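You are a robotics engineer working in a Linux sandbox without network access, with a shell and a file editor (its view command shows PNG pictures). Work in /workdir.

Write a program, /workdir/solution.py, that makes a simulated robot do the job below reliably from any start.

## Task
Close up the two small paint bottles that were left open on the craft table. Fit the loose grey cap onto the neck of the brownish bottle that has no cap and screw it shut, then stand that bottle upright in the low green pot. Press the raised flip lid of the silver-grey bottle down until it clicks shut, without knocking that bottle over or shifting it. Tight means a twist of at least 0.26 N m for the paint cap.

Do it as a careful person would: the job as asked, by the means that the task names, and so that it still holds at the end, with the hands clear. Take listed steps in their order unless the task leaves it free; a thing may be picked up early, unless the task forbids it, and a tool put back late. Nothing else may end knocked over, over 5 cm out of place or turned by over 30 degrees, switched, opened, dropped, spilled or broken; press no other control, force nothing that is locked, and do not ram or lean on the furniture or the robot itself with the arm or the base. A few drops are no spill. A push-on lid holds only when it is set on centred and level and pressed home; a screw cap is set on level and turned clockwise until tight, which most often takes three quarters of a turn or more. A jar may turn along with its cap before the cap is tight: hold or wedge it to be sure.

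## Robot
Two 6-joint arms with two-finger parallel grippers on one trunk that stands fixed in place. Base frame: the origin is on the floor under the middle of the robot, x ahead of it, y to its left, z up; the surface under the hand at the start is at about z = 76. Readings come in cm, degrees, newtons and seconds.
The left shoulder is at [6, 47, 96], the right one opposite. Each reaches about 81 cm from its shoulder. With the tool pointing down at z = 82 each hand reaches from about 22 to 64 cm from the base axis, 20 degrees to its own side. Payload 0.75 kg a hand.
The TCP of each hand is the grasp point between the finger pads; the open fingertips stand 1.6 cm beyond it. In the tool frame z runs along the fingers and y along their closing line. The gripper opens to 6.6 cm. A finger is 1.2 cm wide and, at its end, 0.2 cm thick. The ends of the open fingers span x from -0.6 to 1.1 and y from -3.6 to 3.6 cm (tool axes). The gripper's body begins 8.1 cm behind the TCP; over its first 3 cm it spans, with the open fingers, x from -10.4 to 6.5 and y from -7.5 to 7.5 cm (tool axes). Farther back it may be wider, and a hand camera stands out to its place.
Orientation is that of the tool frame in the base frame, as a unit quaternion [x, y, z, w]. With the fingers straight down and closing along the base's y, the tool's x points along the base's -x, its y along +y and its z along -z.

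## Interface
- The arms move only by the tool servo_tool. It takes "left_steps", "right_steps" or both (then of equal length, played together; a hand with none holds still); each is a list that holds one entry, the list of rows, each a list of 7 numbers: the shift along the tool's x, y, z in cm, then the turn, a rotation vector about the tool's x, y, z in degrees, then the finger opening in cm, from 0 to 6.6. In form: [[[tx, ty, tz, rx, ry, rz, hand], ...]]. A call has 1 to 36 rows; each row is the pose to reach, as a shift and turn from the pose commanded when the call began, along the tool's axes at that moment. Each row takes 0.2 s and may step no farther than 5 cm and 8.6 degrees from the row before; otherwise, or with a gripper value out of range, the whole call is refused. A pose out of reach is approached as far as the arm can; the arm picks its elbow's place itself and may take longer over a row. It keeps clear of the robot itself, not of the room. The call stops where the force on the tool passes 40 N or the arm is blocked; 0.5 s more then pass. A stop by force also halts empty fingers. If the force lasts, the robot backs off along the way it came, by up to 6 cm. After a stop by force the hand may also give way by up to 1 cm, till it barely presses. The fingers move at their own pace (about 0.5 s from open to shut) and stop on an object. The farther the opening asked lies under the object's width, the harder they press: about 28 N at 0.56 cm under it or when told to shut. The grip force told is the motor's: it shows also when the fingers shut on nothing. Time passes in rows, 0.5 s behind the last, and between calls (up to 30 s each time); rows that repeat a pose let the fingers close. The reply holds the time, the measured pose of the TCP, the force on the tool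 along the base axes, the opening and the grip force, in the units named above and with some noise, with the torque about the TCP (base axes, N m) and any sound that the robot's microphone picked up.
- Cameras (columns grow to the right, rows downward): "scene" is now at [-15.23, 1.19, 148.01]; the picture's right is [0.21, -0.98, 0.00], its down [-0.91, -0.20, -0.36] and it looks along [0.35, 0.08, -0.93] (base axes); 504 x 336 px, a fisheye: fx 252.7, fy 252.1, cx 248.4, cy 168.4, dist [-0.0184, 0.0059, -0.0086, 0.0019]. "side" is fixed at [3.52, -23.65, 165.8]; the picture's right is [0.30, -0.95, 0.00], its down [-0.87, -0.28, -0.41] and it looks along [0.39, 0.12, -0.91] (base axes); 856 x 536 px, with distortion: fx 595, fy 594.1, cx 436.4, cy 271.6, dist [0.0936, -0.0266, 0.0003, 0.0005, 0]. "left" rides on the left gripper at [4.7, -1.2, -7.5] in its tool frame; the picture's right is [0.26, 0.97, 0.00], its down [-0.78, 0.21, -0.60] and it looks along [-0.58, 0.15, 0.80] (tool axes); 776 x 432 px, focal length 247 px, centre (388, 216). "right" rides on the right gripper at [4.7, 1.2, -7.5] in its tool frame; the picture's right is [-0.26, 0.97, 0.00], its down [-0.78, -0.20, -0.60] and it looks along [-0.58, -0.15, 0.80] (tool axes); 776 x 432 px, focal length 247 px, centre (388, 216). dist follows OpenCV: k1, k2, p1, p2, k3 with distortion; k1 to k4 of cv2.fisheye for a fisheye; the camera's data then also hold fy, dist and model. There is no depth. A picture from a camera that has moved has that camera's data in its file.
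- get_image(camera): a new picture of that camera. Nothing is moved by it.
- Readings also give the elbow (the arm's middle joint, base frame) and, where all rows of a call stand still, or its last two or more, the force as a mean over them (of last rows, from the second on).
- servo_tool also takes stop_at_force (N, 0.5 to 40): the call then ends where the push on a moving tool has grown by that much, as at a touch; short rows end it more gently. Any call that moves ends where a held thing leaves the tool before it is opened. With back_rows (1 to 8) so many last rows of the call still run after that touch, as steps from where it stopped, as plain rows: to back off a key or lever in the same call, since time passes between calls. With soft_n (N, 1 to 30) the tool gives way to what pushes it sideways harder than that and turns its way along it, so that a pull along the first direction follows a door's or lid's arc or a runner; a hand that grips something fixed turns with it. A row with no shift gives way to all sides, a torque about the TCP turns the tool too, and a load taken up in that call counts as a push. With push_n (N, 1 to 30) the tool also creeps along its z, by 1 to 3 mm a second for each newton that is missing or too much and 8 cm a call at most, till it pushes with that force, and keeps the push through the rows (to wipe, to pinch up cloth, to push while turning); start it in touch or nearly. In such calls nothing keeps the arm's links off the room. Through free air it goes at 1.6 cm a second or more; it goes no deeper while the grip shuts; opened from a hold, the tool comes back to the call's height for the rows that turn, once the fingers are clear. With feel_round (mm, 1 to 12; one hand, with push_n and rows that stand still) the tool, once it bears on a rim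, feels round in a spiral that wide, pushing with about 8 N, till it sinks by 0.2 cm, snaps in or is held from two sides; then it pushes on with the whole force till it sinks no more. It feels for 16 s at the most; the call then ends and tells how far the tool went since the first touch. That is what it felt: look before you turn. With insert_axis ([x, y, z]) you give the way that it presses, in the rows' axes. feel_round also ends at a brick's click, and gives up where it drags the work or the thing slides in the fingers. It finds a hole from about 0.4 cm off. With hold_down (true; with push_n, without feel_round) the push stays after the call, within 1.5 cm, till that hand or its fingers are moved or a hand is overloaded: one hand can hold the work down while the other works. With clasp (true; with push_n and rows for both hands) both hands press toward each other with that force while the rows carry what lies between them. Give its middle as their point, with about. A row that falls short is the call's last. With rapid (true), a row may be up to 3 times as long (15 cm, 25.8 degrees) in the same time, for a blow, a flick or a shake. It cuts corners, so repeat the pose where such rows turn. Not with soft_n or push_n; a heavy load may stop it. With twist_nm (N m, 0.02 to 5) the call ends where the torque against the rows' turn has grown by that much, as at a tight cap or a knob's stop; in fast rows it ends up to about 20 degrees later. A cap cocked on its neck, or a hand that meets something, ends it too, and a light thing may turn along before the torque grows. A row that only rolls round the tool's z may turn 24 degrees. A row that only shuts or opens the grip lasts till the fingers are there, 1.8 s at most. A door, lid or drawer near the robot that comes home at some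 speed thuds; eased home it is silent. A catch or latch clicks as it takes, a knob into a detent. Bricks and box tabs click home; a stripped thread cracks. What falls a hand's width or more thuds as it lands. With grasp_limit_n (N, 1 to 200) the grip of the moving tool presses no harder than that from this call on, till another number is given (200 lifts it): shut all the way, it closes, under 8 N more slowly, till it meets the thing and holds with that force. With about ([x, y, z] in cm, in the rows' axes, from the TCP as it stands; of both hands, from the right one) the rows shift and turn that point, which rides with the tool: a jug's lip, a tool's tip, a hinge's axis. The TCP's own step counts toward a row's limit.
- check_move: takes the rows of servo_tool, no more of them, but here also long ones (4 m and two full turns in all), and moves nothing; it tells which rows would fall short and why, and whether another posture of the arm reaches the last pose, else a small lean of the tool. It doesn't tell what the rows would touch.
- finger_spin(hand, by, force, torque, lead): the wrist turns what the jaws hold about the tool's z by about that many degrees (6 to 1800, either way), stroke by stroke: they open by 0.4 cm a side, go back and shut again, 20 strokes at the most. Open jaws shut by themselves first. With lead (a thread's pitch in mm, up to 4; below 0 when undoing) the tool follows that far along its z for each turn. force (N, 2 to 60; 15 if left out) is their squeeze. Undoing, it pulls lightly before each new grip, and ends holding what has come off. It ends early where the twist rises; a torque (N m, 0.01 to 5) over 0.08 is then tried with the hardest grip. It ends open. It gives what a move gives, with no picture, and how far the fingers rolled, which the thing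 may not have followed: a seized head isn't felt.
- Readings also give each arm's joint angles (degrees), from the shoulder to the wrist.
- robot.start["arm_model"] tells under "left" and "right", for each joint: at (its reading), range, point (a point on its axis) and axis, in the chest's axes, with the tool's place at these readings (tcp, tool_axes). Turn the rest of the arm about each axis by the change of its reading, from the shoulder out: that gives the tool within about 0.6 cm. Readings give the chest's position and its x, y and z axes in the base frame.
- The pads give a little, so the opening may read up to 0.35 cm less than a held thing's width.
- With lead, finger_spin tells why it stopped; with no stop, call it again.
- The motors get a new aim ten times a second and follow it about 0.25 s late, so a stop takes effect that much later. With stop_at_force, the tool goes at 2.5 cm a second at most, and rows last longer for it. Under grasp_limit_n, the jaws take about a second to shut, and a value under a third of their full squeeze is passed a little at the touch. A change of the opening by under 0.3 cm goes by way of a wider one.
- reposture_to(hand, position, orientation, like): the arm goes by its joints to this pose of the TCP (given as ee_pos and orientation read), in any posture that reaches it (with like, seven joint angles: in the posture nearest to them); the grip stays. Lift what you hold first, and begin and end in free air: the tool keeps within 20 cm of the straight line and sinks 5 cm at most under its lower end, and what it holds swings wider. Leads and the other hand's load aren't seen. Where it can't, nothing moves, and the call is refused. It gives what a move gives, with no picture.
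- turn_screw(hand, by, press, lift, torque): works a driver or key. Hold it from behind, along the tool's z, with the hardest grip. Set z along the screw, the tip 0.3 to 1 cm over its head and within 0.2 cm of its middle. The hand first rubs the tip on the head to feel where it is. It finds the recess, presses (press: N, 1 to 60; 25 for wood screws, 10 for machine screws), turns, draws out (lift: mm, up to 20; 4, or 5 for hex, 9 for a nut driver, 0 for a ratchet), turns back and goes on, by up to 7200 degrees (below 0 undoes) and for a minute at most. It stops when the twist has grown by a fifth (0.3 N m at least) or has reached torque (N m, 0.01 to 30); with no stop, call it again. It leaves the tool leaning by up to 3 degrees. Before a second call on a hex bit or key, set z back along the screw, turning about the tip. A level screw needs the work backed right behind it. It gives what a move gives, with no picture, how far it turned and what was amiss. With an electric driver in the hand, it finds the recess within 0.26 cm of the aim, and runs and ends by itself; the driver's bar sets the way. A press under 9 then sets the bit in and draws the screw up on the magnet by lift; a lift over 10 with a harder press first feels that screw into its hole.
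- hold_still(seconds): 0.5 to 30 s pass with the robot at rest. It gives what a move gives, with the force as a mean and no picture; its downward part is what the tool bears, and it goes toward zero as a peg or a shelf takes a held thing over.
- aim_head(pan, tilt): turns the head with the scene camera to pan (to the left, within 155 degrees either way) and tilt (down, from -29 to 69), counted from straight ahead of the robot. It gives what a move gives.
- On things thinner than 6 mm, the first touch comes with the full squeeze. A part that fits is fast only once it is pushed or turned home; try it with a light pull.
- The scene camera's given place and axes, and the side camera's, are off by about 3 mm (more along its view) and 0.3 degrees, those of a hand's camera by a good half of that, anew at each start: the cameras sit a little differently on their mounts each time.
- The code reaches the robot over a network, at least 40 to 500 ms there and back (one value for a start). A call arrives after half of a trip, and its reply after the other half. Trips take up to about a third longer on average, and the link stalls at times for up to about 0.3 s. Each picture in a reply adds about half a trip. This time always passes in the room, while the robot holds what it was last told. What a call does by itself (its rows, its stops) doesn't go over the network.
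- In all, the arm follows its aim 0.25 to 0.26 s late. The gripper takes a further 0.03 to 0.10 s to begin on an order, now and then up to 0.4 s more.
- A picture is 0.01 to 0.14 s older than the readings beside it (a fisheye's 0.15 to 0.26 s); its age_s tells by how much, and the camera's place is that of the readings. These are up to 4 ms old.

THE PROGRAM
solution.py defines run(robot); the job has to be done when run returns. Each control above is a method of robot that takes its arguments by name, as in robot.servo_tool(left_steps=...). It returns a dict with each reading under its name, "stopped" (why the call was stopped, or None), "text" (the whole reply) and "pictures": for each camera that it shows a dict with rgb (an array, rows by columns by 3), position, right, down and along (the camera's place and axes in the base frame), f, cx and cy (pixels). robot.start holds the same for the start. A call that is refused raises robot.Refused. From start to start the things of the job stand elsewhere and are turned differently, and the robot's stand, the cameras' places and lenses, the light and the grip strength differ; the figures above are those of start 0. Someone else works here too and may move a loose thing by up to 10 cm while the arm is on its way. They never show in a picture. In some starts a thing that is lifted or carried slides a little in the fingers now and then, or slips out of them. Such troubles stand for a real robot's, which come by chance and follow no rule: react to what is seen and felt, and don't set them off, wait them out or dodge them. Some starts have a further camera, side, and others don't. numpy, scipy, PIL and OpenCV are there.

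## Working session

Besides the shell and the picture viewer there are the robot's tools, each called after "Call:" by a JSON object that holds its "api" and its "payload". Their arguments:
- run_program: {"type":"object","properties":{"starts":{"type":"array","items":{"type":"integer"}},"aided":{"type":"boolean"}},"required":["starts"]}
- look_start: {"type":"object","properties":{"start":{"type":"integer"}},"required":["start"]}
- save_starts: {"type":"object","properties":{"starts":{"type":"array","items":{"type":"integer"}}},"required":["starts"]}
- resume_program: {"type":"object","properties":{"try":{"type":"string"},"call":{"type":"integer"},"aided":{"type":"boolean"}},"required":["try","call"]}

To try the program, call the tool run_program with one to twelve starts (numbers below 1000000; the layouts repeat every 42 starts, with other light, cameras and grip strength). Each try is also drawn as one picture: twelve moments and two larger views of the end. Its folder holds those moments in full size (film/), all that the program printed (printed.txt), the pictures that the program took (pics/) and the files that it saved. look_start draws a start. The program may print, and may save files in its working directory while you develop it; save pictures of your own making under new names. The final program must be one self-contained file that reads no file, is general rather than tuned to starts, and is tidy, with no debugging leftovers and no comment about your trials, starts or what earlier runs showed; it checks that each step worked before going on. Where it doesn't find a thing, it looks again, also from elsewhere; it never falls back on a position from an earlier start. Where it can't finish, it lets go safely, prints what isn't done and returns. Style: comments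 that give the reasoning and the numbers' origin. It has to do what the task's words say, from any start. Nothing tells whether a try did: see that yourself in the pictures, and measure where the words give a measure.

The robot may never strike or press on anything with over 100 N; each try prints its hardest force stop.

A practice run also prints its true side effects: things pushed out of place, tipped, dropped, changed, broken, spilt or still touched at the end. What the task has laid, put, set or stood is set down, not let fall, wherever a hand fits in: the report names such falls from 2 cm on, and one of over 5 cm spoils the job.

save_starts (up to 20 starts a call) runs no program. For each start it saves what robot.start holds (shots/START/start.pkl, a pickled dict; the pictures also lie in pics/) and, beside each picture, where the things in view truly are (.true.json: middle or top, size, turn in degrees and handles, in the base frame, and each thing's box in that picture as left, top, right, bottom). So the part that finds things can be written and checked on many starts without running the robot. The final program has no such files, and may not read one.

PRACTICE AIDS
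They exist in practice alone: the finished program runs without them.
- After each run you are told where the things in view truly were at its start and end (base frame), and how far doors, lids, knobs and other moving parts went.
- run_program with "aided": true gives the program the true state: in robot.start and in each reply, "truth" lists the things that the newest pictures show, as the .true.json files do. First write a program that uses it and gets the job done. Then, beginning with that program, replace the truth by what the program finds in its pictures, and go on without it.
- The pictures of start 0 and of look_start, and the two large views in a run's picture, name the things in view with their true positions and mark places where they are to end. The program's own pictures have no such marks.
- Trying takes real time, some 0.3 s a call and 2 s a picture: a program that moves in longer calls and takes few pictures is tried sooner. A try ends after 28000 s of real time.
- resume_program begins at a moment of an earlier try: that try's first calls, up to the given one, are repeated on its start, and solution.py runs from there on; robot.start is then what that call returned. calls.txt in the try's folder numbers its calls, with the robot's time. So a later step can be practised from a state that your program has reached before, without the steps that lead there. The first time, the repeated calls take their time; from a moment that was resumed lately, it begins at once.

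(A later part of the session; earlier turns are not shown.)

```bash
cd /workdir/dev && cat mk.sh && cat p1_motion.py
```

```text
cd /workdir/dev; cat p1_motion.py p2_camera.py p3_shapes.py p4_job.py "$@" dbg.py > ../solution.py; python -m py_compile ../solution.py
import cv2
import numpy as np
from scipy import ndimage, sparse
from scipy.spatial.transform import Rotation

UP = np.array([0.0, 0.0, 1.0])
TABLE = 76.0        # height of the table top
OPEN = 6.6          # widest opening of a gripper
TIP = 1.6           # the fingertips stand this far beyond the TCP


class Trouble(Exception):
    """A step did not work; the text says what was seen or felt."""


# ---------------------------------------------------------------- geometry

def unit(v):
    return v / np.maximum(np.linalg.norm(v, axis=-1, keepdims=True), 1e-9)


def turn(rotvec):
    """Rotation matrix of a rotation vector in degrees."""
    return Rotation.from_rotvec(rotvec, degrees=True).as_matrix()


def rotvec(matrix):
    return Rotation.from_matrix(matrix).as_rotvec(degrees=True)


def heading(azimuth):
    return turn(UP * azimuth)[:, 0]


def azimuth_of(v):
    return np.degrees(np.arctan2(v[1], v[0]))


def wrap(angle, period=360.0):
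    return (angle + period / 2) % period - period / 2


def above(point, height):
    """The point at that height over the table, plumb with the given one."""
    return np.array([point[0], point[1], TABLE + height])


def apart(a, b):
    """Distance in the table's plane."""
    return np.linalg.norm(np.asarray(a)[..., :2] - np.asarray(b)[..., :2], axis=-1)


def tool_axes(azimuth, pitch=90.0):
    """Fingers toward the azimuth, dipped by the pitch, closing level, the camera underneath."""
    return turn(UP * azimuth) @ turn([0.0, 90.0 + pitch, 0.0])


# ---------------------------------------------------------------- the arms

class Link:
    """The robot together with its newest readings."""

    def __init__(self, robot):
        self.robot = robot
        self.readings = robot.start
        self.clicks = 0     # how many the microphone has picked up

    def call(self, control, **arguments):
        self.readings = getattr(self.robot, control)(**arguments)
        self.clicks += "click" in str(self.readings.get("heard"))
        return self.readings


class Arm:
    """One arm, steered by where its tool truly is."""

    JOINTS = [0, 1, 3, 4, 5, 6]     # the third of the seven listed joints is a dummy
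    # Friction: a joint follows only once its command leads it by about this many degrees
    # (half the dead band between command and reading, rounded down against overshoot).
    LEAD = np.array([0.08, 0.9, 0.35, 0.1, 0.1, 0.1])

    def __init__(self, link, side):
        self.link, self.side = link, side
        model = link.readings["arm_model"][side]
        chest = np.array(link.readings["chest position"])
        self.zero = np.array(model["at"])[self.JOINTS]
        self.limits = np.array(model["range"])[self.JOINTS]
        self.points = np.array(model["point"])[self.JOINTS] + chest
        self.axes = unit(np.array(model["axis"])[self.JOINTS])
        self.tcp = np.array(model["tcp"]) + chest
        self.tool = turn(rotvec(np.array(model["tool_axes"]).T))
        self.shoulder = self.points[1]
        self.offset = np.zeros(6)   # true joint angles less their readings
        self.mount = np.zeros(6)    # shift and turn of the camera on its mount
        self.opening = OPEN

    def read(self, name):
        return np.array(self.link.readings[f"{self.side}_{name}"], float)

    def forward(self, q):
        """Place, axes and Jacobian (cm and degrees per degree) of the tool at joint angles q."""
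        rot, shift, axes, points = np.eye(3), np.zeros(3), [], []
        for axis, point, step in zip(self.axes, self.points,
                                     turn(self.axes * (q - self.zero)[:, None])):
            axes.append(rot @ axis)
            points.append(rot @ point + shift)
            shift = shift + rot @ (point - step @ point)
            rot = rot @ step
        place = rot @ self.tcp + shift
        jacobian = np.hstack([np.radians(np.cross(axes, place - np.array(points))), axes]).T
        return place, rot @ self.tool, jacobian

    def inverse(self, place, axes, q):
        """Joint angles near q that give this pose, or None if it is out of reach."""
        for _ in range(40):
            now, now_axes, jacobian = self.forward(q)
            miss = np.r_[place - now, rotvec(axes @ now_axes.T)]
            if np.abs(miss).max() < 0.004:
                break
            step = np.linalg.solve(jacobian.T @ jacobian + 1e-4 * np.eye(6), jacobian.T @ miss)
            q = q + step / max(1.0, np.abs(step).max() / 15)
        inside = np.all((q > self.limits[:, 0]) & (q < self.limits[:, 1]))
        return q if inside and np.abs(miss).max() < 0.1 else None

    def joints(self):
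        """Joint readings, sharpened by the TCP's reading, which is rounded more finely."""
        q = self.read("joint angles")[self.JOINTS]
        place, _, jacobian = self.forward(q)
        return q + np.linalg.pinv(jacobian[:3], rcond=0.05) @ (self.read("ee_pos") - place)

    def pose(self):
        return self.forward(self.joints() + self.offset)[:2]

    def bearing(self, point):
        """Azimuth in which the arm stretches to reach the point."""
        return azimuth_of(point - self.shoulder)

    def rows(self, rows, **options):
        """Play rows of servo_tool, each with the present opening; returns why they stopped."""
        rows = [[*map(float, row), float(self.opening)] for row in rows]
        return self.link.call("servo_tool", **{f"{self.side}_steps": [rows]}, **options)["stopped"]

    def follow(self, path):
        """Run through true joint angles, each joint's command leading it across its friction.

        The lead is taken back at the end, for under a standing lead the joints creep on.
        """
        for part in np.array_split(np.array(path) - self.offset, len(path) // 28 + 1):
            q, lead, aims = self.joints(), np.zeros(6), []
            start, start_axes, _ = self.forward(q)
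            for target in part:
                lead = np.clip(lead + 8 * (target - q), -self.LEAD, self.LEAD)
                aims.append(target + lead)
                q = target
            poses = map(self.forward, aims + 2 * aims[-1:] + [q])
            stopped = self.rows([np.r_[(place - start) @ start_axes, rotvec(start_axes.T @ axes)]
                                 for place, axes, _ in poses])
            if stopped:
                raise Trouble(stopped)

    def line(self, place, axes, pace, q=None):
        """Joint angles along the straight way to a pose, pace cm or 6 degrees a row."""
        q = self.joints() + self.offset if q is None else q
        start, start_axes, _ = self.forward(q)
        swing = rotvec(axes @ start_axes.T)
        count = int(max(np.linalg.norm(place - start) / pace, np.linalg.norm(swing) / 6)) + 1
        path = []
        for part in np.arange(1, count + 1) / count:
            q = self.inverse(start + part * (place - start), turn(part * swing) @ start_axes, q)
            if q is None:
                raise Trouble(f"the {self.side} arm does not reach {np.round(place)}")
            path.append(q)
        return path

    def move(self, place, axes=None, pace=3.0, within=None):
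        """Go straight to a pose; with `within`, correct until the TCP is that close (cm)."""
        axes = self.pose()[1] if axes is None else axes
        for tried in range(5):
            self.follow(self.line(place, axes, pace))
            miss = np.linalg.norm(self.pose()[0] - place)
            if not within or miss < within:
                return
            if tried and miss > 1.0:
                raise Trouble(f"something holds the {self.side} hand up")

    def swing(self, q):
        """Go by the joints, which also passes the straight wrist where no line does."""
        start = self.joints() + self.offset
        path = [start]
        poses = [self.forward(start)]
        for angles in np.linspace(start, q, 200):
            place, axes, _ = pose = self.forward(angles)
            if (np.linalg.norm(place - poses[-1][0]) > 2.5 or np.abs(angles - path[-1]).max() > 7
                    or np.linalg.norm(rotvec(axes @ poses[-1][1].T)) > 5):
                path.append(angles)
                poses.append(pose)
        self.follow(path[1:] + [q])

    def posture(self, place, axes):
        """Joint angles for a pose with the forearm rolled least, or None if out of reach."""
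        waist = self.bearing(place) * self.axes[0, 2]
        found = [self.inverse(place, axes, np.array([waist, 25, 90, 0, wrist, 0.0]))
                 for wrist in (60, -30)]
        return min((q for q in found if q is not None), key=lambda q: abs(q[3]), default=None)

    def roll(self, angle, pace, **options):
        """Turn about the tool's z, clockwise seen from the wrist, by pace degrees a row."""
        angles = np.linspace(0, angle, int(abs(angle) / pace) + 2)[1:]
        return self.rows([[0, 0, 0, 0, 0, a] for a in [*angles, angle, angle]], **options)

    def grip(self, opening):
        """Set the fingers and return the gap they come to."""
        self.opening = opening
        self.rows(np.zeros((4, 6)))
        return float(self.read("finger_gap"))
```

```bash
cd /workdir/dev && cat p2_camera.py p3_shapes.py
```

```text
# ---------------------------------------------------------------- pictures

# A finger's cross-sections as they show in its own camera: z, half width, thickness.
FINGER = [(1.7, 0.6, 0.35), (-3.0, 1.5, 2.7), (-3.6, 2.1, 4.0), (-5.0, 2.4, 4.6), (-8.0, 2.4, 4.6)]
FAINT = 0.035       # an edge of this contrast per pixel counts half; the wood's grain has less


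class View:
    """A picture and the true pose of the camera that took it."""

    def __init__(self, picture, arm=None):
        self.picture, self.arm = picture, arm
        self.rgb = np.ascontiguousarray(picture["rgb"], np.uint8)
        self.focal = np.array([picture["f"], picture.get("fy", picture["f"])])
        self.centre = np.array([picture["cx"], picture["cy"]])
        self.place = self.given_place = np.array(picture["position"], float)
        self.axes = self.given_axes = turn(rotvec(
            np.array([picture["right"], picture["down"], picture["along"]]).T))
        self.free = np.zeros(self.rgb.shape[:2], np.uint8)   # where no finger hides the room
        self.free[3:-3, 3:-3] = 1
        self.fields = {}
        if arm:
            self.joints = arm.joints()
            self.gap = float(arm.read("finger_gap"))
            self.correct()
            self.mask_fingers()

    def true_pose(self, offset, mount):
        """The camera's place and axes, given the errors of the joints and of its mount."""
        read, read_axes, _ = self.arm.forward(self.joints)
        place, axes, _ = self.arm.forward(self.joints + offset)
        return (place + axes @ (read_axes.T @ (self.given_place - read) + mount[:3]),
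                axes @ turn(mount[3:]) @ read_axes.T @ self.given_axes)

    def correct(self, play=0.0):
        self.place, self.axes = self.true_pose(self.arm.offset + play, self.arm.mount)

    def mask_fingers(self):
        """Blank the two fingers, which are wedges from one cross-section to the next."""
        place, axes, _ = self.arm.forward(self.joints + self.arm.offset)
        for side in (-1, 1):
            corners = np.array([[(x, side * (self.gap / 2 + y), z)
                                 for x in (-half_width, half_width) for y in (0, thickness)]
                                for z, half_width, thickness in FINGER])
            pixels = self.project(place + corners @ axes.T).astype(np.int32)
            for front, back in zip(pixels, pixels[1:]):
                cv2.fillConvexPoly(self.free, cv2.convexHull(np.r_[front, back]), 0)
        self.free = cv2.erode(self.free, np.ones((5, 5), np.uint8))

    def project(self, points):
        """Pixels (column, row) of points in the base frame."""
        local = (points - self.place) @ self.axes
        return local[..., :2] / np.maximum(local[..., 2:], 0.1) * self.focal + self.centre

    def edges(self, blur):
        """Thin edges as (cos, sin) of twice their normal's angle, spread over `blur` pixels.

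        The third channel tells where the room is in sight. On logarithms an edge is as strong
        in the shade as in the sun; steps of hue count double, since shadows make none.
        """
        if not self.fields:
            red, green, blue = cv2.split(cv2.GaussianBlur(np.log(self.rgb + np.float32(25)), (0, 0), 0.8))
            image = cv2.merge([(red + green + blue) / 3, 1.5 * (red - blue), 2 * green - red - blue])
            across, down = (cv2.Sobel(image, -1, *order, scale=1 / 8) for order in ((1, 0), (0, 1)))
            squared = ((across + 1j * down) ** 2).sum(axis=2)
            step = 2e4 * np.sqrt(squared)
            thin = cv2.Canny(step.real.astype(np.int16), step.imag.astype(np.int16), 1, 1, L2gradient=True)
            edges = (thin > 0) * self.free * squared / (np.abs(squared) + FAINT ** 2)
            self.fields[0] = np.dstack([edges.real, edges.imag, np.abs(edges)]).astype(np.float32)
        if blur not in self.fields:
            spread = cv2.GaussianBlur(self.fields[0], (0, 0), blur) * np.float32(blur * np.sqrt(2 * np.pi))
            self.fields[blur] = np.dstack([spread[..., :2] / np.maximum(spread[..., 2:], 1), self.free]) * self.free[..., None]
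        return self.fields[blur]


def sample(image, pixels, how=cv2.INTER_LINEAR):
    """Image values at an array of pixels (rows by columns by 2); zero outside the image."""
    return cv2.remap(image, np.clip(pixels, -9, 9999).astype(np.float32), None, how)


def table_grid(x_range, y_range, step):
    x, y = np.meshgrid(np.arange(*x_range, step), np.arange(*y_range, step), indexing="ij")
    return np.stack([x, y, np.full_like(x, TABLE)], axis=-1)


# ---------------------------------------------------------------- self-calibration

def table_features(view):
    """Marks in a picture, described as seen from straight above so that all views agree."""
    grid = table_grid((22, 88), (-62, 38), 0.1)
    pixels = view.project(grid)
    plan = sample(cv2.cvtColor(view.rgb, cv2.COLOR_RGB2GRAY), pixels, cv2.INTER_CUBIC)
    mask = cv2.erode(sample(view.free, pixels, cv2.INTER_NEAREST), np.ones((15, 15), np.uint8))
    sift = cv2.SIFT_create(contrastThreshold=0.012)
    # The strongest mark of each 1.2 cm cell, so that they spread over the whole picture.
    cells = {(int(k.pt[0] / 12), int(k.pt[1] / 12)): k
             for k in sorted(sift.detect(plan, mask), key=lambda k: k.response) if k.size < 15}
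    if len(cells) < 15:
        return None
    for key in cells.values():
        key.angle = 0
    keys, descriptors = sift.compute(plan, list(cells.values()))
    spots = np.array([(k.pt[1] - 0.25, k.pt[0] - 0.25, 0.0) for k in keys]) * 0.1 + grid[0, 0]
    return spots, (spots - view.place) @ view.axes, descriptors


def match_views(views):
    """Marks seen twice: the two views' numbers and the two rays in their cameras' axes."""
    features = [(i, f) for i, f in enumerate(map(table_features, views)) if f]
    numbers, rays = [], []
    for count, (i, (spots_i, rays_i, marks_i)) in enumerate(features):
        for j, (spots_j, rays_j, marks_j) in features[:count]:
            pairs = np.array([(best.queryIdx, best.trainIdx) for best, second
                              in cv2.BFMatcher().knnMatch(marks_i, marks_j, k=2)
                              if best.distance < 0.75 * second.distance])
            if len(pairs) < 15:
                continue
            _, good = cv2.findHomography(spots_i[pairs[:, 0], :2], spots_j[pairs[:, 1], :2],
                                         cv2.RANSAC, 1.0)
            if good is not None and good.sum() >= 12:
                pairs = pairs[good[:, 0] > 0]
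                numbers += [(i, j)] * len(pairs)
                rays += [(rays_i[a], rays_j[b]) for a, b in pairs]
    return np.array(numbers, int).reshape(-1, 2), np.array(rays).reshape(-1, 2, 3)


def ray_misses(origins, rays):
    """How far pairs of rays pass each other, in units of the 0.3 px that a mark is good for."""
    slopes = rays / rays[..., 2:]
    hits = origins + slopes * (TABLE + 0.5 - origins[..., 2:])
    noise = np.linalg.norm(hits - origins, axis=(1, 2))[:, None] * 0.3 / 247
    miss = (hits[:, 0, :2] - hits[:, 1, :2]) / noise
    spread = (slopes[:, 0, :2] - slopes[:, 1, :2]) / noise
    # Each mark takes the height that suits it best, within some 4 cm of the table.
    height = -(miss * spread).sum(1) / ((spread ** 2).sum(1) + 4.0 ** -2)
    return np.c_[miss + spread * height[:, None], height / 4.0]


def calibrate(arms, views):
    """Find the joint and mount errors that make the rays to the same marks meet.

    Returns for each arm how many pairs of rays bear the result out.
    """
    numbers, rays = match_views(views)
    if len(numbers) < 100:
        return [0] * len(arms)
    # Expected sizes, from the robot's description: joints 2.5 degrees, mount 2 mm and 0.2
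    # degrees; and for each picture a little flex of the joints.
    size = np.r_[np.tile([2.5] * 6 + [0.2] * 6, len(arms)),
                 np.tile([0.07] * 3 + [0.15] * 3, len(views))]
    slots = [np.r_[12 * arms.index(view.arm) + np.arange(12), 12 * len(arms) + 6 * k + np.arange(6)]
             for k, view in enumerate(views)]
    columns = np.repeat((6 * numbers[..., None] + np.arange(6)).reshape(-1, 12), 3, axis=0)
    errors = np.zeros(len(size))
    for tolerance in np.maximum(1.5, 40 * 0.55 ** np.arange(10)):
        places, axes = np.zeros((len(views), 3)), np.zeros((len(views), 3, 3))
        chain = np.zeros((6 * len(views), len(size)))   # how each error moves each camera
        for k, (view, slot) in enumerate(zip(views, slots)):
            own = np.r_[errors[slot[:6]] + errors[slot[12:]], errors[slot[6:12]]]
            places[k], axes[k] = view.true_pose(own[:6], own[6:])
            for n, nudged in enumerate(own + 1e-3 * np.eye(12)):
                place, turned = view.true_pose(nudged[:6], nudged[6:])
                change = np.r_[place - places[k], rotvec(turned @ axes[k].T)] / 1e-3
                chain[6 * k:6 * k + 6, slot[n::12]] = change[:, None]
        origins, lines = places[numbers], np.einsum("nkij,nkj->nki", axes[numbers], rays)
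        miss = ray_misses(origins, lines)
        slopes = np.stack([ray_misses(origins + d[:, :3], lines + np.cross(np.radians(d[:, 3:]), lines))
                           - miss for d in 1e-4 * np.eye(12).reshape(12, 2, 6)], axis=-1) / 1e-4
        # 0.3: the same mark comes up in many pairs. The rest fades false matches out.
        weight = 0.3 / np.sqrt(1 + (miss ** 2).sum(1, keepdims=True) / tolerance ** 2)
        system = sparse.csr_matrix(((slopes * weight[..., None]).ravel(), columns.ravel(),
                                    12 * np.arange(miss.size + 1)), (miss.size, len(chain)))
        errors -= np.linalg.solve(
            chain.T @ (system.T @ system).toarray() @ chain + np.diag(size ** -2.0),
            chain.T @ (system.T @ (miss * weight).ravel()) + errors / size ** 2)
    for k, arm in enumerate(arms):
        arm.offset, arm.mount = errors[12 * k:12 * k + 12].reshape(2, 6)
    for view, slot in zip(views, slots):
        view.correct(errors[slot[12:]])
    met = numbers[np.linalg.norm(miss, axis=1) < 2].ravel()
    return [sum(views[k].arm is arm for k in met) for arm in arms]


# ---------------------------------------------------------------- shapes

class Shape:
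    """A solid of revolution, given by the edges that it shows in a picture.

    sides: (radius, from height, to height) of cylinders, which show two straight outlines.
    rings: (radius, height, part) of circles. Seen from above, a "top" shows whole, a "far"
    ring shows its far half and a "near" ring its near half; seen from below, all show the
    near half.
    """

    def __init__(self, name, radius, height, sides, rings, coloured=None):
        self.name, self.radius, self.height, self.coloured = name, radius, height, coloured
        self.sides = np.array([(radius, height, side) for radius, low, high in sides for side in (-1, 1)
                               for height in np.arange(low + 0.3, high, 0.6)]).reshape(-1, 3)
        arcs = {"top": np.arange(-174, 180, 12), "near": np.arange(-72, 73, 16),
                "far": np.arange(108, 253, 16)}
        self.rings = np.array([(radius, height, np.radians(angle), abs(angle) < 75)
                               for radius, height, part in rings for angle in arcs[part]])

    def outline(self, camera, places, axes):
        """Points on the edges, the edges' directions there and whether they show, per pose."""
        places, axes = places[:, None], axes[:, None]
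        level = ((camera - places) * axes).sum(-1, keepdims=True)
        toward = camera - places - level * axes
        distance = np.linalg.norm(toward, axis=-1, keepdims=True) + 1e-6
        toward = toward / distance
        aside = np.cross(axes, toward)
        radius, height, side = self.sides.T[..., None]
        lean = np.minimum(radius / distance, 1)
        lines = height * axes + radius * (lean * toward + side * np.sqrt(1 - lean ** 2) * aside)
        radius, height, angle, near = self.rings.T[..., None]
        rings = height * axes + radius * (np.cos(angle) * toward + np.sin(angle) * aside)
        return (places + np.hstack([lines, rings]),
                np.hstack([np.broadcast_to(axes, lines.shape), np.cos(angle) * aside - np.sin(angle) * toward]),
                np.hstack([lean < 1, (level > height) | (near > 0)])[..., 0])

    def agreement(self, views, places, axes, blur):
        """For each pose, the share of the outline in sight that lies on edges of its direction."""
        met, seen = np.zeros((2, len(places)))
        for view in views:
            points, along, shown = self.outline(view.place, places, axes)
            pixels = view.project(points)
            du, dv = np.moveaxis(unit(view.project(points + 0.01 * along) - pixels), -1, 0)
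            cos, sin, free = np.moveaxis(sample(view.edges(blur), pixels), -1, 0) * shown
            met += (cos * (dv ** 2 - du ** 2) - 2 * sin * du * dv).mean(axis=1)
            seen += free.mean(axis=1)
        return met / np.maximum(seen, 0.5 * np.sqrt(len(views)))

    def fit(self, views, place, spread, axis=UP, tilt=0.0):
        """The pose near the given one that agrees best: place, axis and agreement.

        spread (cm along x, y, z) and tilt (degrees) tell how far off the given pose may be.
        Random poses are tried, then more of them round the best, on ever sharper edges.
        """
        size = np.r_[np.broadcast_to(spread, 3), [np.radians(tilt)] * 3]
        chance = np.random.default_rng(0)
        mean, root = np.zeros(6), np.eye(6)
        for blur, count in [(3, 4000)] + [(2, 600)] * 3 + [(1, 400)] * 6:
            tries = mean + chance.normal(size=(count, 6)) @ root
            poses = np.r_[place, axis] + tries * size
            scores = self.agreement(views, poses[:, :3], unit(poses[:, 3:]), blur)
            best = np.argsort(0.005 * (tries ** 2) @ (size > 0) - scores)[:40]
            mean = tries[best[0]]
            root = np.linalg.qr((tries[best] - mean) / np.sqrt(40), mode="r")
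        return poses[best[0], :3], unit(poses[best[0], 3:]), scores[best[0]]

    def search(self, views, grid):
        """Where on a grid of the table the thing stands upright, or None."""
        parts = np.array_split(grid.reshape(-1, 3), grid.size // 2000 + 1)
        scores = np.concatenate([self.agreement(views, part, UP[None], 2) for part in parts])
        scores = scores.reshape(grid.shape[:2])
        peaks = scores == ndimage.maximum_filter(scores, 11)
        fits = [self.fit(views, place, 0.3) for place in grid[peaks][np.argsort(-scores[peaks])[:3]]]
        for place, _, score in sorted(fits, key=lambda fit: -fit[2]):
            if score > FOUND and self.coloured(views, place):
                return place
        return None


def colour(views, place, radius, heights):
    """Median log colour of the side of an upright cylinder that faces each camera."""
    samples = [np.zeros((1, 3))]
    for view in views:
        facing = azimuth_of(view.place - place)
        pixels = view.project(np.array([[place + radius * heading(facing + angle) + height * UP
                                         for angle in range(-50, 51, 20)] for height in heights]))
        samples.append(sample(view.rgb, pixels)[sample(view.free, pixels) > 0])
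    return np.log(np.median(np.vstack(samples), axis=0) + 5)


def dark_label(views, place):
    """The brown bottle's label is far darker than its shoulder; the silver one's is not."""
    return (colour(views, place, 1.7, [4, 5, 6, 6.7]) - colour(views, place, 1.6, [7.5]))[2] < -0.45


def grey_top(views, place):
    red, _, blue = colour(views, place, 0.7, [2.2])
    return red - blue < 0.45


def green_wall(views, place):
    red, green, _ = colour(views, place, 3.9, [4.5, 5.5])
    return green - red > -0.1


FOUND = 0.4
BODY, FOOT, LABEL = (1.7, 0.2, 7.4), (1.65, 0.1, "near"), (1.7, 7.2, "near")
NECK, MOUTH = (1.05, 8.0, 9.4), (1.0, 9.4, "top")
BROWN = Shape("brown bottle", 1.7, 9.4, [BODY, NECK], [FOOT, LABEL, MOUTH], dark_label)
CAPPED = Shape("capped bottle", 1.7, 10.4, [BODY, (1.4, 8.1, 10.2)],
               [FOOT, LABEL, (1.4, 8.05, "near"), (1.36, 10.28, "top")], dark_label)
SILVER = Shape("silver bottle", 2.0, 13.0, [BODY, (1.4, 8.1, 9.7)],
               [FOOT, (1.4, 8.05, "near"), (1.4, 9.7, "near")],
               lambda views, place: not dark_label(views, place))
CAP = Shape("cap", 1.5, 2.3, [(1.4, 0.0, 2.2)], [(1.4, 0.0, "near"), (1.36, 2.23, "top")], grey_top)
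POT = Shape("green pot", 4.3, 6.4, [], [(3.35, 6.5, "top")], green_wall)
OPENING = Shape("bottle's neck", 1.7, 9.4, [NECK], [LABEL, MOUTH])
LID = Shape("flip lid", 1.4, 0.6, [], [(1.36, 0.27, "top"), (1.36, -0.27, "near")])


def lid_agreement(view, place, azimuths, angles):
    """How well a flip lid on the bottle at `place` agrees, by its hinge's azimuth and its angle."""
    out = np.array([heading(azimuth) for azimuth in azimuths])[:, None]
    cos, sin = np.cos(np.radians(angles))[:, None], np.sin(np.radians(angles))[:, None]
    normals = sin * out + cos * UP
    middles = place + 9.7 * UP + 1.47 * (out - cos * out + sin * UP) + 0.28 * normals
    normals = normals * np.sign(((view.place - middles) * normals).sum(-1, keepdims=True))
    scores = LID.agreement([view], middles.reshape(-1, 3), normals.reshape(-1, 3), 2)
    return scores.reshape(len(azimuths), len(angles))
```

```bash
cd /workdir/dev && cat p4_job.py dbg.py off.py
```

```text
# ---------------------------------------------------------------- the job

SURVEY = {
    "right": [(32, -42, 20, 40, 50), (36, -38, 20, 40, 50), (40, -48, 20, 30, 110),
              (38, -34, 24, 70, 110), (40, -34, 24, 20, 110), (50, -40, 24, -30, 110),
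              (50, -22, 20, -90, 110), (34, -30, 20, -30, 60), (28, -20, 20, -10, 50),
              (36, 0, 20, -20, 60), (30, 2, 20, 50, 60), (36, -8, 24, 20, 100), (34, -28, 24, 20, 90)],
    "left": [(30, 20, 20, -90, 60), (48, 20, 20, -90, 50), (32, 6, 20, -90, 100),
             (30, -6, 20, -30, 70), (28, -4, 20, 10, 40), (36, 6, 24, -20, 100), (44, 10, 29, 70, 110)]}
PARK = {"right": (32, -38, 22, 10, 85), "left": (30, 26, 24, -40, 70)}
CLEAR = 17.0
HOLD_HEIGHT, HOLD_PITCH = 6.0, 10.0
GRASP_HEIGHT = {BROWN: 6.8, CAP: 2.0, CAPPED: 10.0}
WIDTH = {BROWN: 3.3, SILVER: 3.3, CAP: 2.7, CAPPED: 2.7}
TIGHT = 0.26

HAND = np.array(
    [(0, side * y, z, radius) for side in (-1, 1) for y, z, radius in
     [(3.6, 1, 0.7), (4.1, -1, 1.2), (4.8, -3.2, 1.9), (5.2, -5.8, 2.3), (5.6, -10, 2.2), (2, -10, 2.2)]]
    + [(4.5, 0, -9, 2.3), (-8.5, 0, -12, 2.9), (-4.5, 0, -12, 2.5)]
    + [(0, 0, z, 4) for z in (-14, -20, -26)])


def hand_balls(place, axes):
    return np.c_[place + HAND[:, :3] @ axes.T, HAND[:, 3]]


def gap_between(balls, others):
    distances = np.linalg.norm(balls[:, None, :3] - others[:, :3], axis=-1)
    return (distances - balls[:, None, 3] - others[:, 3]).min()


class Job:
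    def __init__(self, robot):
        self.link = Link(robot)
        self.left, self.right = Arm(self.link, "left"), Arm(self.link, "right")
        self.calibrated = False
        self.at = {}        # where the foot of each thing was seen last
        self.load = None    # the thing in the right hand
        self.seat = None    # its foot and axis in the tool's frame

    # ------------------------------------------------------------ looking

    def look(self, arm):
        return View(self.link.robot.get_image(camera=arm.side)["pictures"][arm.side], arm)

    def survey(self, arm, shift):
        views = []
        for x, y, height, azimuth, pitch in SURVEY[arm.side]:
            arm.move(above((x - abs(shift), y), height + abs(shift)), tool_axes(azimuth + 5 * shift, pitch))
            views.append(self.look(arm))
        self.park(arm)
        return views

    def find(self, things, others=()):
        for shift in (0, 2, -2):
            views = self.survey(self.right, shift) + self.survey(self.left, shift)
            if not self.calibrated:
                self.calibrated = min(calibrate([self.left, self.right], views)) > 200
            found = {thing: thing.search(views, table_grid((25, 61), (-58, 21), 0.3))
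                     for thing in (*things, *others)}
            self.at.update({thing: place for thing, place in found.items() if place is not None})
            missing = [thing.name for thing in things if found[thing] is None]
            if self.calibrated and not missing:
                return
        raise Trouble("not found: " + ", ".join(missing or ["marks on the table"]))

    def refit(self, view, shape, place, spread=0.4, axis=UP, tilt=0.0):
        place, axis, score = shape.fit([view], place, spread, axis, tilt)
        if score < 0.3:
            raise Trouble(f"the {shape.name} does not show where it should be")
        return place, axis

    def sight(self, arm, thing):
        view = self.look(arm)
        self.at[thing] = self.refit(view, thing, self.at[thing])[0]
        return view

    # ------------------------------------------------------------ room to move

    def room(self, balls, but):
        balls = np.vstack(balls)
        return min(((np.hypot(np.maximum(apart(balls, foot) - thing.radius, 0),
                              np.maximum(balls[:, 2] - foot[2] - thing.height, 0)) - balls[:, 3]).min()
                    for thing, foot in self.at.items() if thing is not but), default=np.inf)

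    def roomy_axes(self, thing, points, azimuths, pitches):
        left = hand_balls(*self.left.pose())
        choices = []
        for pitch in pitches:
            for azimuth in azimuths:
                axes = tool_axes(azimuth, pitch)
                way = [*points, *np.linspace(self.backed_off(points[0], axes), points[0], 4)]
                outward = 1.5 * heading(self.right.bearing(points[0]))
                postures = [self.right.posture(place + outward, axes) for place in way]
                if all(q is not None and abs(q[3]) < 60 and q[4] > 15 for q in postures):
                    balls = [hand_balls(place, axes) for place in way]
                    choices.append((min(self.room(balls, thing), gap_between(np.vstack(balls), left) + 1.5, 1.5), axes))
                    if choices[-1][0] >= 1.5:
                        return axes
        return max(choices, key=lambda choice: choice[0], default=(0, None))[1]

    @staticmethod
    def backed_off(place, axes):
        return place + axes[:, 2] * max(TABLE + CLEAR - place[2], 0) / axes[2, 2]

    def lift_for(self, thing, goal, axes):
        way = np.linspace(self.at[thing], goal, 25)
        lift = 1.0 + max([other.height + 0.5 for other, foot in self.at.items() if other is not thing
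                          and apart(way, foot).min() < thing.radius + other.radius + 0.8], default=0)
        while self.room([hand_balls(foot + (lift + GRASP_HEIGHT[thing]) * UP, axes) for foot in way], thing) < 0.5:
            lift += 1
        return lift

    def free_spot(self, thing, axes, wish):
        def cost(spot):
            balls = [np.r_[spot + height * UP, 4.5] for height in (2, 12)]
            if thing is BROWN:
                side = tool_axes(self.left.bearing(spot), HOLD_PITCH)
                balls += [hand_balls(spot + HOLD_HEIGHT * UP - back * side[:, 2], side) for back in (0, 3, 6, 9)]
            return 0.06 * apart(spot, wish) + 0.15 * self.lift_for(thing, spot, axes) - min(self.room(balls, thing), 4)
        level = np.median([place[2] for place in self.at.values()])
        return min((np.array([x, wish[1] + y, level]) for x in (33, 35, 38) for y in range(-6, 13, 2)), key=cost)

    # ------------------------------------------------------------ handling

    def withdraw(self, arm):
        place, axes = arm.pose()
        if axes[2, 2] > -0.45:
            azimuth = azimuth_of(axes[:, 2])
            arm.move(place - 5 * axes[:, 2], pace=1.5)
            place = place - 9 * heading(azimuth)
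            arm.move(above(place, 10.5))
            arm.swing(arm.posture(above(place, 19), tool_axes(azimuth, 55)))
        elif place[2] < TABLE + CLEAR - 1:
            arm.move(self.backed_off(place, axes), pace=1.5)

    def park(self, arm):
        if arm.opening != OPEN:
            arm.grip(OPEN)
        self.withdraw(arm)
        x, y, height, azimuth, pitch = PARK[arm.side]
        arm.move(above((x, y), height), tool_axes(azimuth, pitch))

    def close_on(self, arm, thing):
        gap = arm.grip(0)
        if abs(gap - WIDTH[thing]) > 0.45:
            raise Trouble(f"the {arm.side} fingers shut to {gap:.1f} cm, not on the {thing.name}")

    def hold(self, thing):
        left = self.left
        azimuth = left.bearing(self.at[thing])
        axes = tool_axes(azimuth, HOLD_PITCH)
        start = self.at[thing] - 9 * heading(azimuth)
        left.move(above(start, 19), tool_axes(azimuth, 55))
        sights = [(self.sight(left, thing), self.at[thing])]
        left.swing(left.posture(above(start, 10.5), axes))
        for back, within in ((4.0, 0.4), (0.2, 0.15)):
            sights.append((self.sight(left, thing), self.at[thing]))
            left.move(self.at[thing] + HOLD_HEIGHT * UP - back * axes[:, 2], axes, 1.2, within)
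        self.close_on(left, thing)
        return sights

    def pick(self, thing, axes):
        right, up = self.right, GRASP_HEIGHT[thing] * UP
        if axes is None:
            raise Trouble(f"the {thing.name} is out of reach")
        right.move(self.backed_off(self.at[thing] + up, axes), axes)
        for back, within in ((4.0, 0.4), (0.0, 0.15)):
            self.sight(right, thing)
            right.move(self.at[thing] + up - back * axes[:, 2], axes, 1.5, within)
        place, axes = right.pose()
        self.close_on(right, thing)
        self.load, self.seat = thing, ((self.at[thing] - place) @ axes, UP @ axes)

    def check_load(self):
        if abs(self.right.read("finger_gap") - WIDTH[self.load]) > 0.6:
            raise Trouble(f"the {self.load.name} has slipped")
        view = self.look(self.right)
        place, axes = self.right.pose()
        foot, axis = self.refit(view, self.load, place + axes @ self.seat[0], 0.3, axes @ self.seat[1], 3.0)
        self.seat = (foot - place) @ axes, axis @ axes
        return view

    def bring(self, foot, axes=None, pace=1.5, within=None):
        axes = self.right.pose()[1] if axes is None else axes
        lean = np.degrees(np.cross(axes @ self.seat[1], UP))
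        if np.linalg.norm(lean) > 3:
            axes = turn(lean) @ axes
        self.right.move(foot - axes @ self.seat[0], axes, pace, within)

    def put_down(self, foot):
        self.bring(foot + 0.8 * UP, within=0.3)
        self.check_load()
        self.bring(foot + 0.4 * UP, within=0.15)
        self.bring(foot - 0.25 * UP, pace=0.25)
        self.at[self.load], self.load = foot, None
        self.right.grip(OPEN)
        self.withdraw(self.right)

    def shift(self, thing, wish):
        place = self.at[thing] + GRASP_HEIGHT[thing] * UP
        axes = self.roomy_axes(thing, [place], self.right.bearing(place) + np.array([0, -20, 20, -40, 40]), (70, 60, 50, 40))
        self.pick(thing, axes)
        spot = self.free_spot(thing, axes, wish)
        lift = self.lift_for(thing, spot, axes) * UP
        self.bring(self.at[thing] + lift, axes, within=0.25)
        self.bring(spot + lift, axes, 1.0)
        self.put_down(spot)
        self.sight(self.right, thing)

    # ------------------------------------------------------------ the cap

    def upright_axes(self, thing, place):
        return self.roomy_axes(thing, [place + GRASP_HEIGHT[thing] * UP], (0, 30, -30, 60, -60, 90), [90])

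    def cap_bottle(self):
        self.shift(BROWN, (35, -9))
        if self.upright_axes(CAP, self.at[CAP]) is None:
            self.shift(CAP, (38, -22))
        self.park(self.right)
        self.hold(BROWN)
        self.pick(CAP, self.upright_axes(CAP, self.at[CAP]))
        facing = self.left.bearing(self.at[BROWN])
        self.set_cap_on(facing + 40)
        self.screw_cap(facing + 50, facing - 48)
        self.at[CAPPED] = self.at.pop(BROWN)
        del self.at[CAP]
        self.park(self.right)
        self.park(self.left)

    def set_cap_on(self, azimuth):
        right, axes = self.right, tool_axes(azimuth)
        self.bring(self.at[CAP] + 11 * UP, pace=2.0)
        for _ in range(3):
            self.bring(self.at[BROWN] + 11 * UP - 3.0 * axes[:, 0], axes, 2.0)
            self.at[BROWN] = self.refit(self.check_load(), OPENING, self.at[BROWN], 0.5)[0]
            self.bring(self.at[BROWN] + 10.5 * UP, axes, within=0.2)
            self.bring(self.at[BROWN] + 9.8 * UP, axes, 0.5, 0.12)
            right.rows(np.zeros((10, 6)), push_n=8, feel_round=3)
            place, tool = right.pose()
            cap = place + tool @ self.seat[0]
            if cap[2] - self.at[BROWN][2] < 8.85 and apart(cap, self.at[BROWN]) < 0.7:
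                self.load = None
                return
            self.bring(above(cap, 11))
        raise Trouble("the cap does not sink onto the neck")

    def twist(self):
        return self.right.read("wrist_torque")[2]

    def screw_cap(self, first, last):
        right = self.right
        place, axes = right.pose()
        cap = place + axes @ self.seat[0]
        idle, turned, best = 0.1, 0.0, 0.0
        for _ in range(8):
            span = wrap(azimuth_of(-right.pose()[1][:, 0]) - last)
            if right.roll(span, 5, twist_nm=0.2):
                while wrap(azimuth_of(-right.pose()[1][:, 0]) - last) > 0 and best < TIGHT + 0.12:
                    right.roll(3, 1.5)
                    best = max(best, self.twist() - idle)
            turned += span - wrap(azimuth_of(-right.pose()[1][:, 0]) - last)
            right.grip(5.5)
            if best >= TIGHT + 0.12:
                self.look(right)
                return
            right.roll(wrap(azimuth_of(-right.pose()[1][:, 0]) - first) - 3, 20)
            right.roll(3, 1.5)
            idle = max(self.twist(), 0.05)
            cap = self.refit(self.look(right), CAP, cap, 0.3)[0]
            right.move(cap + GRASP_HEIGHT[CAP] * UP, tool_axes(first), within=0.12)
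            self.close_on(right, CAP)
        raise Trouble("the cap does not get tight")

    # ------------------------------------------------------------ the pot

    def stand_in_pot(self):
        axes = self.upright_axes(CAPPED, self.at[CAPPED])
        self.pick(CAPPED, axes)
        lift = max(self.lift_for(CAPPED, self.at[POT], axes), 8.0) * UP
        self.bring(self.at[CAPPED] + lift, axes)
        self.check_load()
        self.bring(self.at[POT] + lift, axes, 2.0)
        self.at[POT] = self.refit(self.check_load(), POT, self.at[POT])[0]
        self.bring(self.at[POT] + lift, axes, within=0.25)
        self.put_down(self.at[POT] + 0.4 * UP)
        self.look(self.right)
        self.park(self.right)

    # ------------------------------------------------------------ the flip lid

    def shut_lid(self):
        right = self.right
        sights = self.hold(SILVER)
        top = self.at[SILVER] + 8 * UP
        axes = tool_axes(right.bearing(top), 45)
        right.move(top - 12 * axes[:, 2], axes)
        sights.append((self.sight(right, SILVER), self.at[SILVER]))
        azimuths, angles = np.arange(0, 360, 6), np.arange(20, 151, 6)
        scores = sum(lid_agreement(view, place, azimuths, angles) for view, place in sights)
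        row, column = np.unravel_index(scores.argmax(), scores.shape)
        dbg("LID", azimuths[row], angles[column], scores.max() / len(sights))
        out, foot = heading(azimuths[row]), self.at[SILVER]
        way = [foot + along * out + height * UP for along, height in
               [(3.4, 15.5), (3.4, 11.6), (0.0, 11.6), (-0.7, 11.0)]]
        axes = self.roomy_axes(SILVER, [tip + 1.2 * UP for tip in way], right.bearing(top) + np.array([0, -15, 15, -30]), (55, 45, 35))
        tip = axes @ [0.5, 0.0, TIP]
        right.grip(0)
        clicks = self.link.clicks
        for point, pace in zip(way, (2.0, 1.0, 0.4, 0.3)):
            right.move(point - tip, axes, pace, 0.25)
        for height in np.arange(10.6, 9.7, -0.2):
            if self.link.clicks > clicks:
                break
            right.move(foot - 0.7 * out + height * UP - tip, axes, 0.2)
        right.move(way[-1] + 3 * UP - tip, axes, 1.0)
        right.move(top - 12 * axes[:, 2], axes)
        right.grip(OPEN)
        view = self.sight(right, SILVER)
        dbg("LID2", self.link.clicks - clicks, lid_agreement(view, self.at[SILVER], azimuths[row:row + 1], np.arange(0, 100, 5)))
        self.park(right)
        self.park(self.left)


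def run(robot):
    job = Job(robot)
    job.park(job.left)
    job.find([BROWN, CAP, POT, SILVER])
    job.cap_bottle()
    job.stand_in_pot()
    job.shut_lid()


# ======== development wrapper
import pickle as _pk, time as _tm, traceback as _tb
np.set_printoptions(precision=2, suppress=True, linewidth=200)
_LOG = []
_TXT = open('dbg.txt', 'w')
_TRUE = {}
def dbg(*a):
    print(*[round(float(x), 2) if isinstance(x, (float, np.floating)) else x for x in a], file=_TXT, flush=True)
def _truth(T):
    o = {}
    for t in T or []:
        n = t['name']
        if n == 'water pot' and 'centre' in t: o['pot'] = t
        elif n == 'silver paint bottle': o['silver'] = t
        elif n == 'silver bottle flip lid': o['lid'] = t
        elif n == 'stone taupe paint bottle': o['brown'] = t
        elif n == 'stone taupe bottle flip lid': o['caplid'] = t
    for t in T or []:
        if t['name'] == 'paint cap' and 'caplid' in o and np.linalg.norm(np.array(t['centre']) - o['caplid']['centre']) < 2.5: o['cap'] = t
    o.pop('caplid', None)
    o = {k: [b for a, b in t.items() if a in ('centre', 'yaw', 'tilt', 'now')] for k, t in o.items()}
    new = {k: v for k, v in o.items() if _TRUE.get(k) != v}
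    _TRUE.update(o)
    return ' '.join(f'{k}={v}' for k, v in new.items()).replace(', ', ',')
class _Spy:
    def __init__(s, robot):
        s._r = robot; s.start = robot.start; s.Refused = robot.Refused; s.n = 0
        _LOG.append(('start', {}, {k: v for k, v in robot.start.items() if k != 'pictures'}))
        dbg('START', _truth(robot.start.get('truth')))
    def __getattr__(s, name):
        def f(**kw):
            r = getattr(s._r, name)(**kw); s.n += 1
            _LOG.append((name, kw, r))
            if name != 'get_image':
                h = kw.get('hand') or ('left' if 'left_steps' in kw else 'right')
                extra = {k: v for k, v in r.items() if k not in s.start and 'allow a turn' not in k and k != 'truth' and 'mean force' not in k and 'stopped' not in k}
                if 't' in r:
                    dbg(f'  #{s.n}', h[0], 'p', r[h + '_ee_pos'], 'q6', r[h + '_joint angles'][6], 'F', r[h + '_ft_force'], 'Tz', r[h + '_wrist_torque'][2], 'g', r[h + '_finger_gap'], r[h + '_gripper_force'], {k: v for k, v in kw.items() if 'steps' not in k} or '', (r['stopped'] or '')[28:100], extra or '', _truth(r.get('truth')))
                else: dbg(f'  #{s.n}', name, r['text'])
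            else: dbg(f'  #{s.n} pic', kw['camera'], _truth(r.get('truth')))
            return {k: v for k, v in r.items() if k != 'truth'}
        return f
def note(key, val): _LOG.append(('note', key, val))
_fit = Shape.fit
def _fit2(s, views, place, spread, axis=UP, tilt=0.0):
    r = _fit(s, views, place, spread, axis, tilt)
    dbg('FIT', s.name, len(views), r[0], 'd', r[0] - place, *(['lean', np.degrees(r[1][:2])] if tilt else []), 'score', r[2])
    note('fit', (s.name, len(views), place, spread, axis, tilt, r, dict(_TRUE)))
    return r
Shape.fit = _fit2
_follow = Arm.follow
def _follow2(s, path):
    p0 = s.pose()[0]; _follow(s, path); p = s.forward(path[-1])[0]
    note('miss', (s.side, p - p0, s.pose()[0] - p, path[-1], s.joints() + s.offset - path[-1]))
Arm.follow = _follow2
_cal = calibrate
def calibrate(arms, views):
    r = _cal(arms, views); c = [x for a in arms for x in (a.offset, a.mount)]
    dbg('CAL', r, *c); note('calib', c)
    return r
def _trace(name):
    f = getattr(Job, name)
    def g(s, *a, **k):
        dbg('>>', name, *[getattr(x, 'name', getattr(x, 'side', '')) for x in a]); note('tag', name)
        try: return f(s, *a, **k)
        except Trouble as e: dbg('!!', name, e); raise
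    setattr(Job, name, g)
for _n in ('find', 'park', 'hold', 'pick', 'put_down', 'shift', 'cap_bottle', 'set_cap_on', 'screw_cap', 'stand_in_pot', 'shut_lid', 'let_go'):
    if hasattr(Job, _n): _trace(_n)
_run = run
def run(robot):
    t = _tm.process_time()
    try: _run(_Spy(robot))
    except Exception: print(_tb.format_exc()[-200:]); dbg(_tb.format_exc())
    dbg('cpu', _tm.process_time() - t)
    _pk.dump(_LOG, open('log.pkl', 'wb'))
import sys,os
os.environ['OMP_NUM_THREADS']='1'
sys.path.insert(0,'/workdir/dev')
from common import *
def lib(*files):
    g={'__name__':'offline'}
    exec(compile(''.join(open('/workdir/dev/'+f).read() for f in files),'lib','exec'),g)
    return g
class FakeRobot:
    def __init__(s,start): s.start=start
def replay(g,run):
    """views of a logged run with the calibration that the run noted"""
    Lg=log(run); link=g['Link'](FakeRobot(Lg[0][2])); arms={s:g['Arm'](link,s) for s in('left','right')}
    cal=[l[2] for l in Lg if l[0]=='note' and l[1]=='calib']
    if cal: arms['left'].offset,arms['left'].mount,arms['right'].offset,arms['right'].mount=map(np.array,cal[-1])
    V={};n=0;tag=''
    for name,kw,r in Lg[1:]:
        if name=='note':
            if kw=='tag': tag=r
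            continue
        n+=1
        if name=='get_image':
            c=kw['camera']
            if c in arms: v=V[n]=g['View'](r['pictures'][c],arms[c]); v.truth=r.get('truth'); v.n=n; v.tag=tag
        elif 't' in r: link.readings=r
    return arms,V
```

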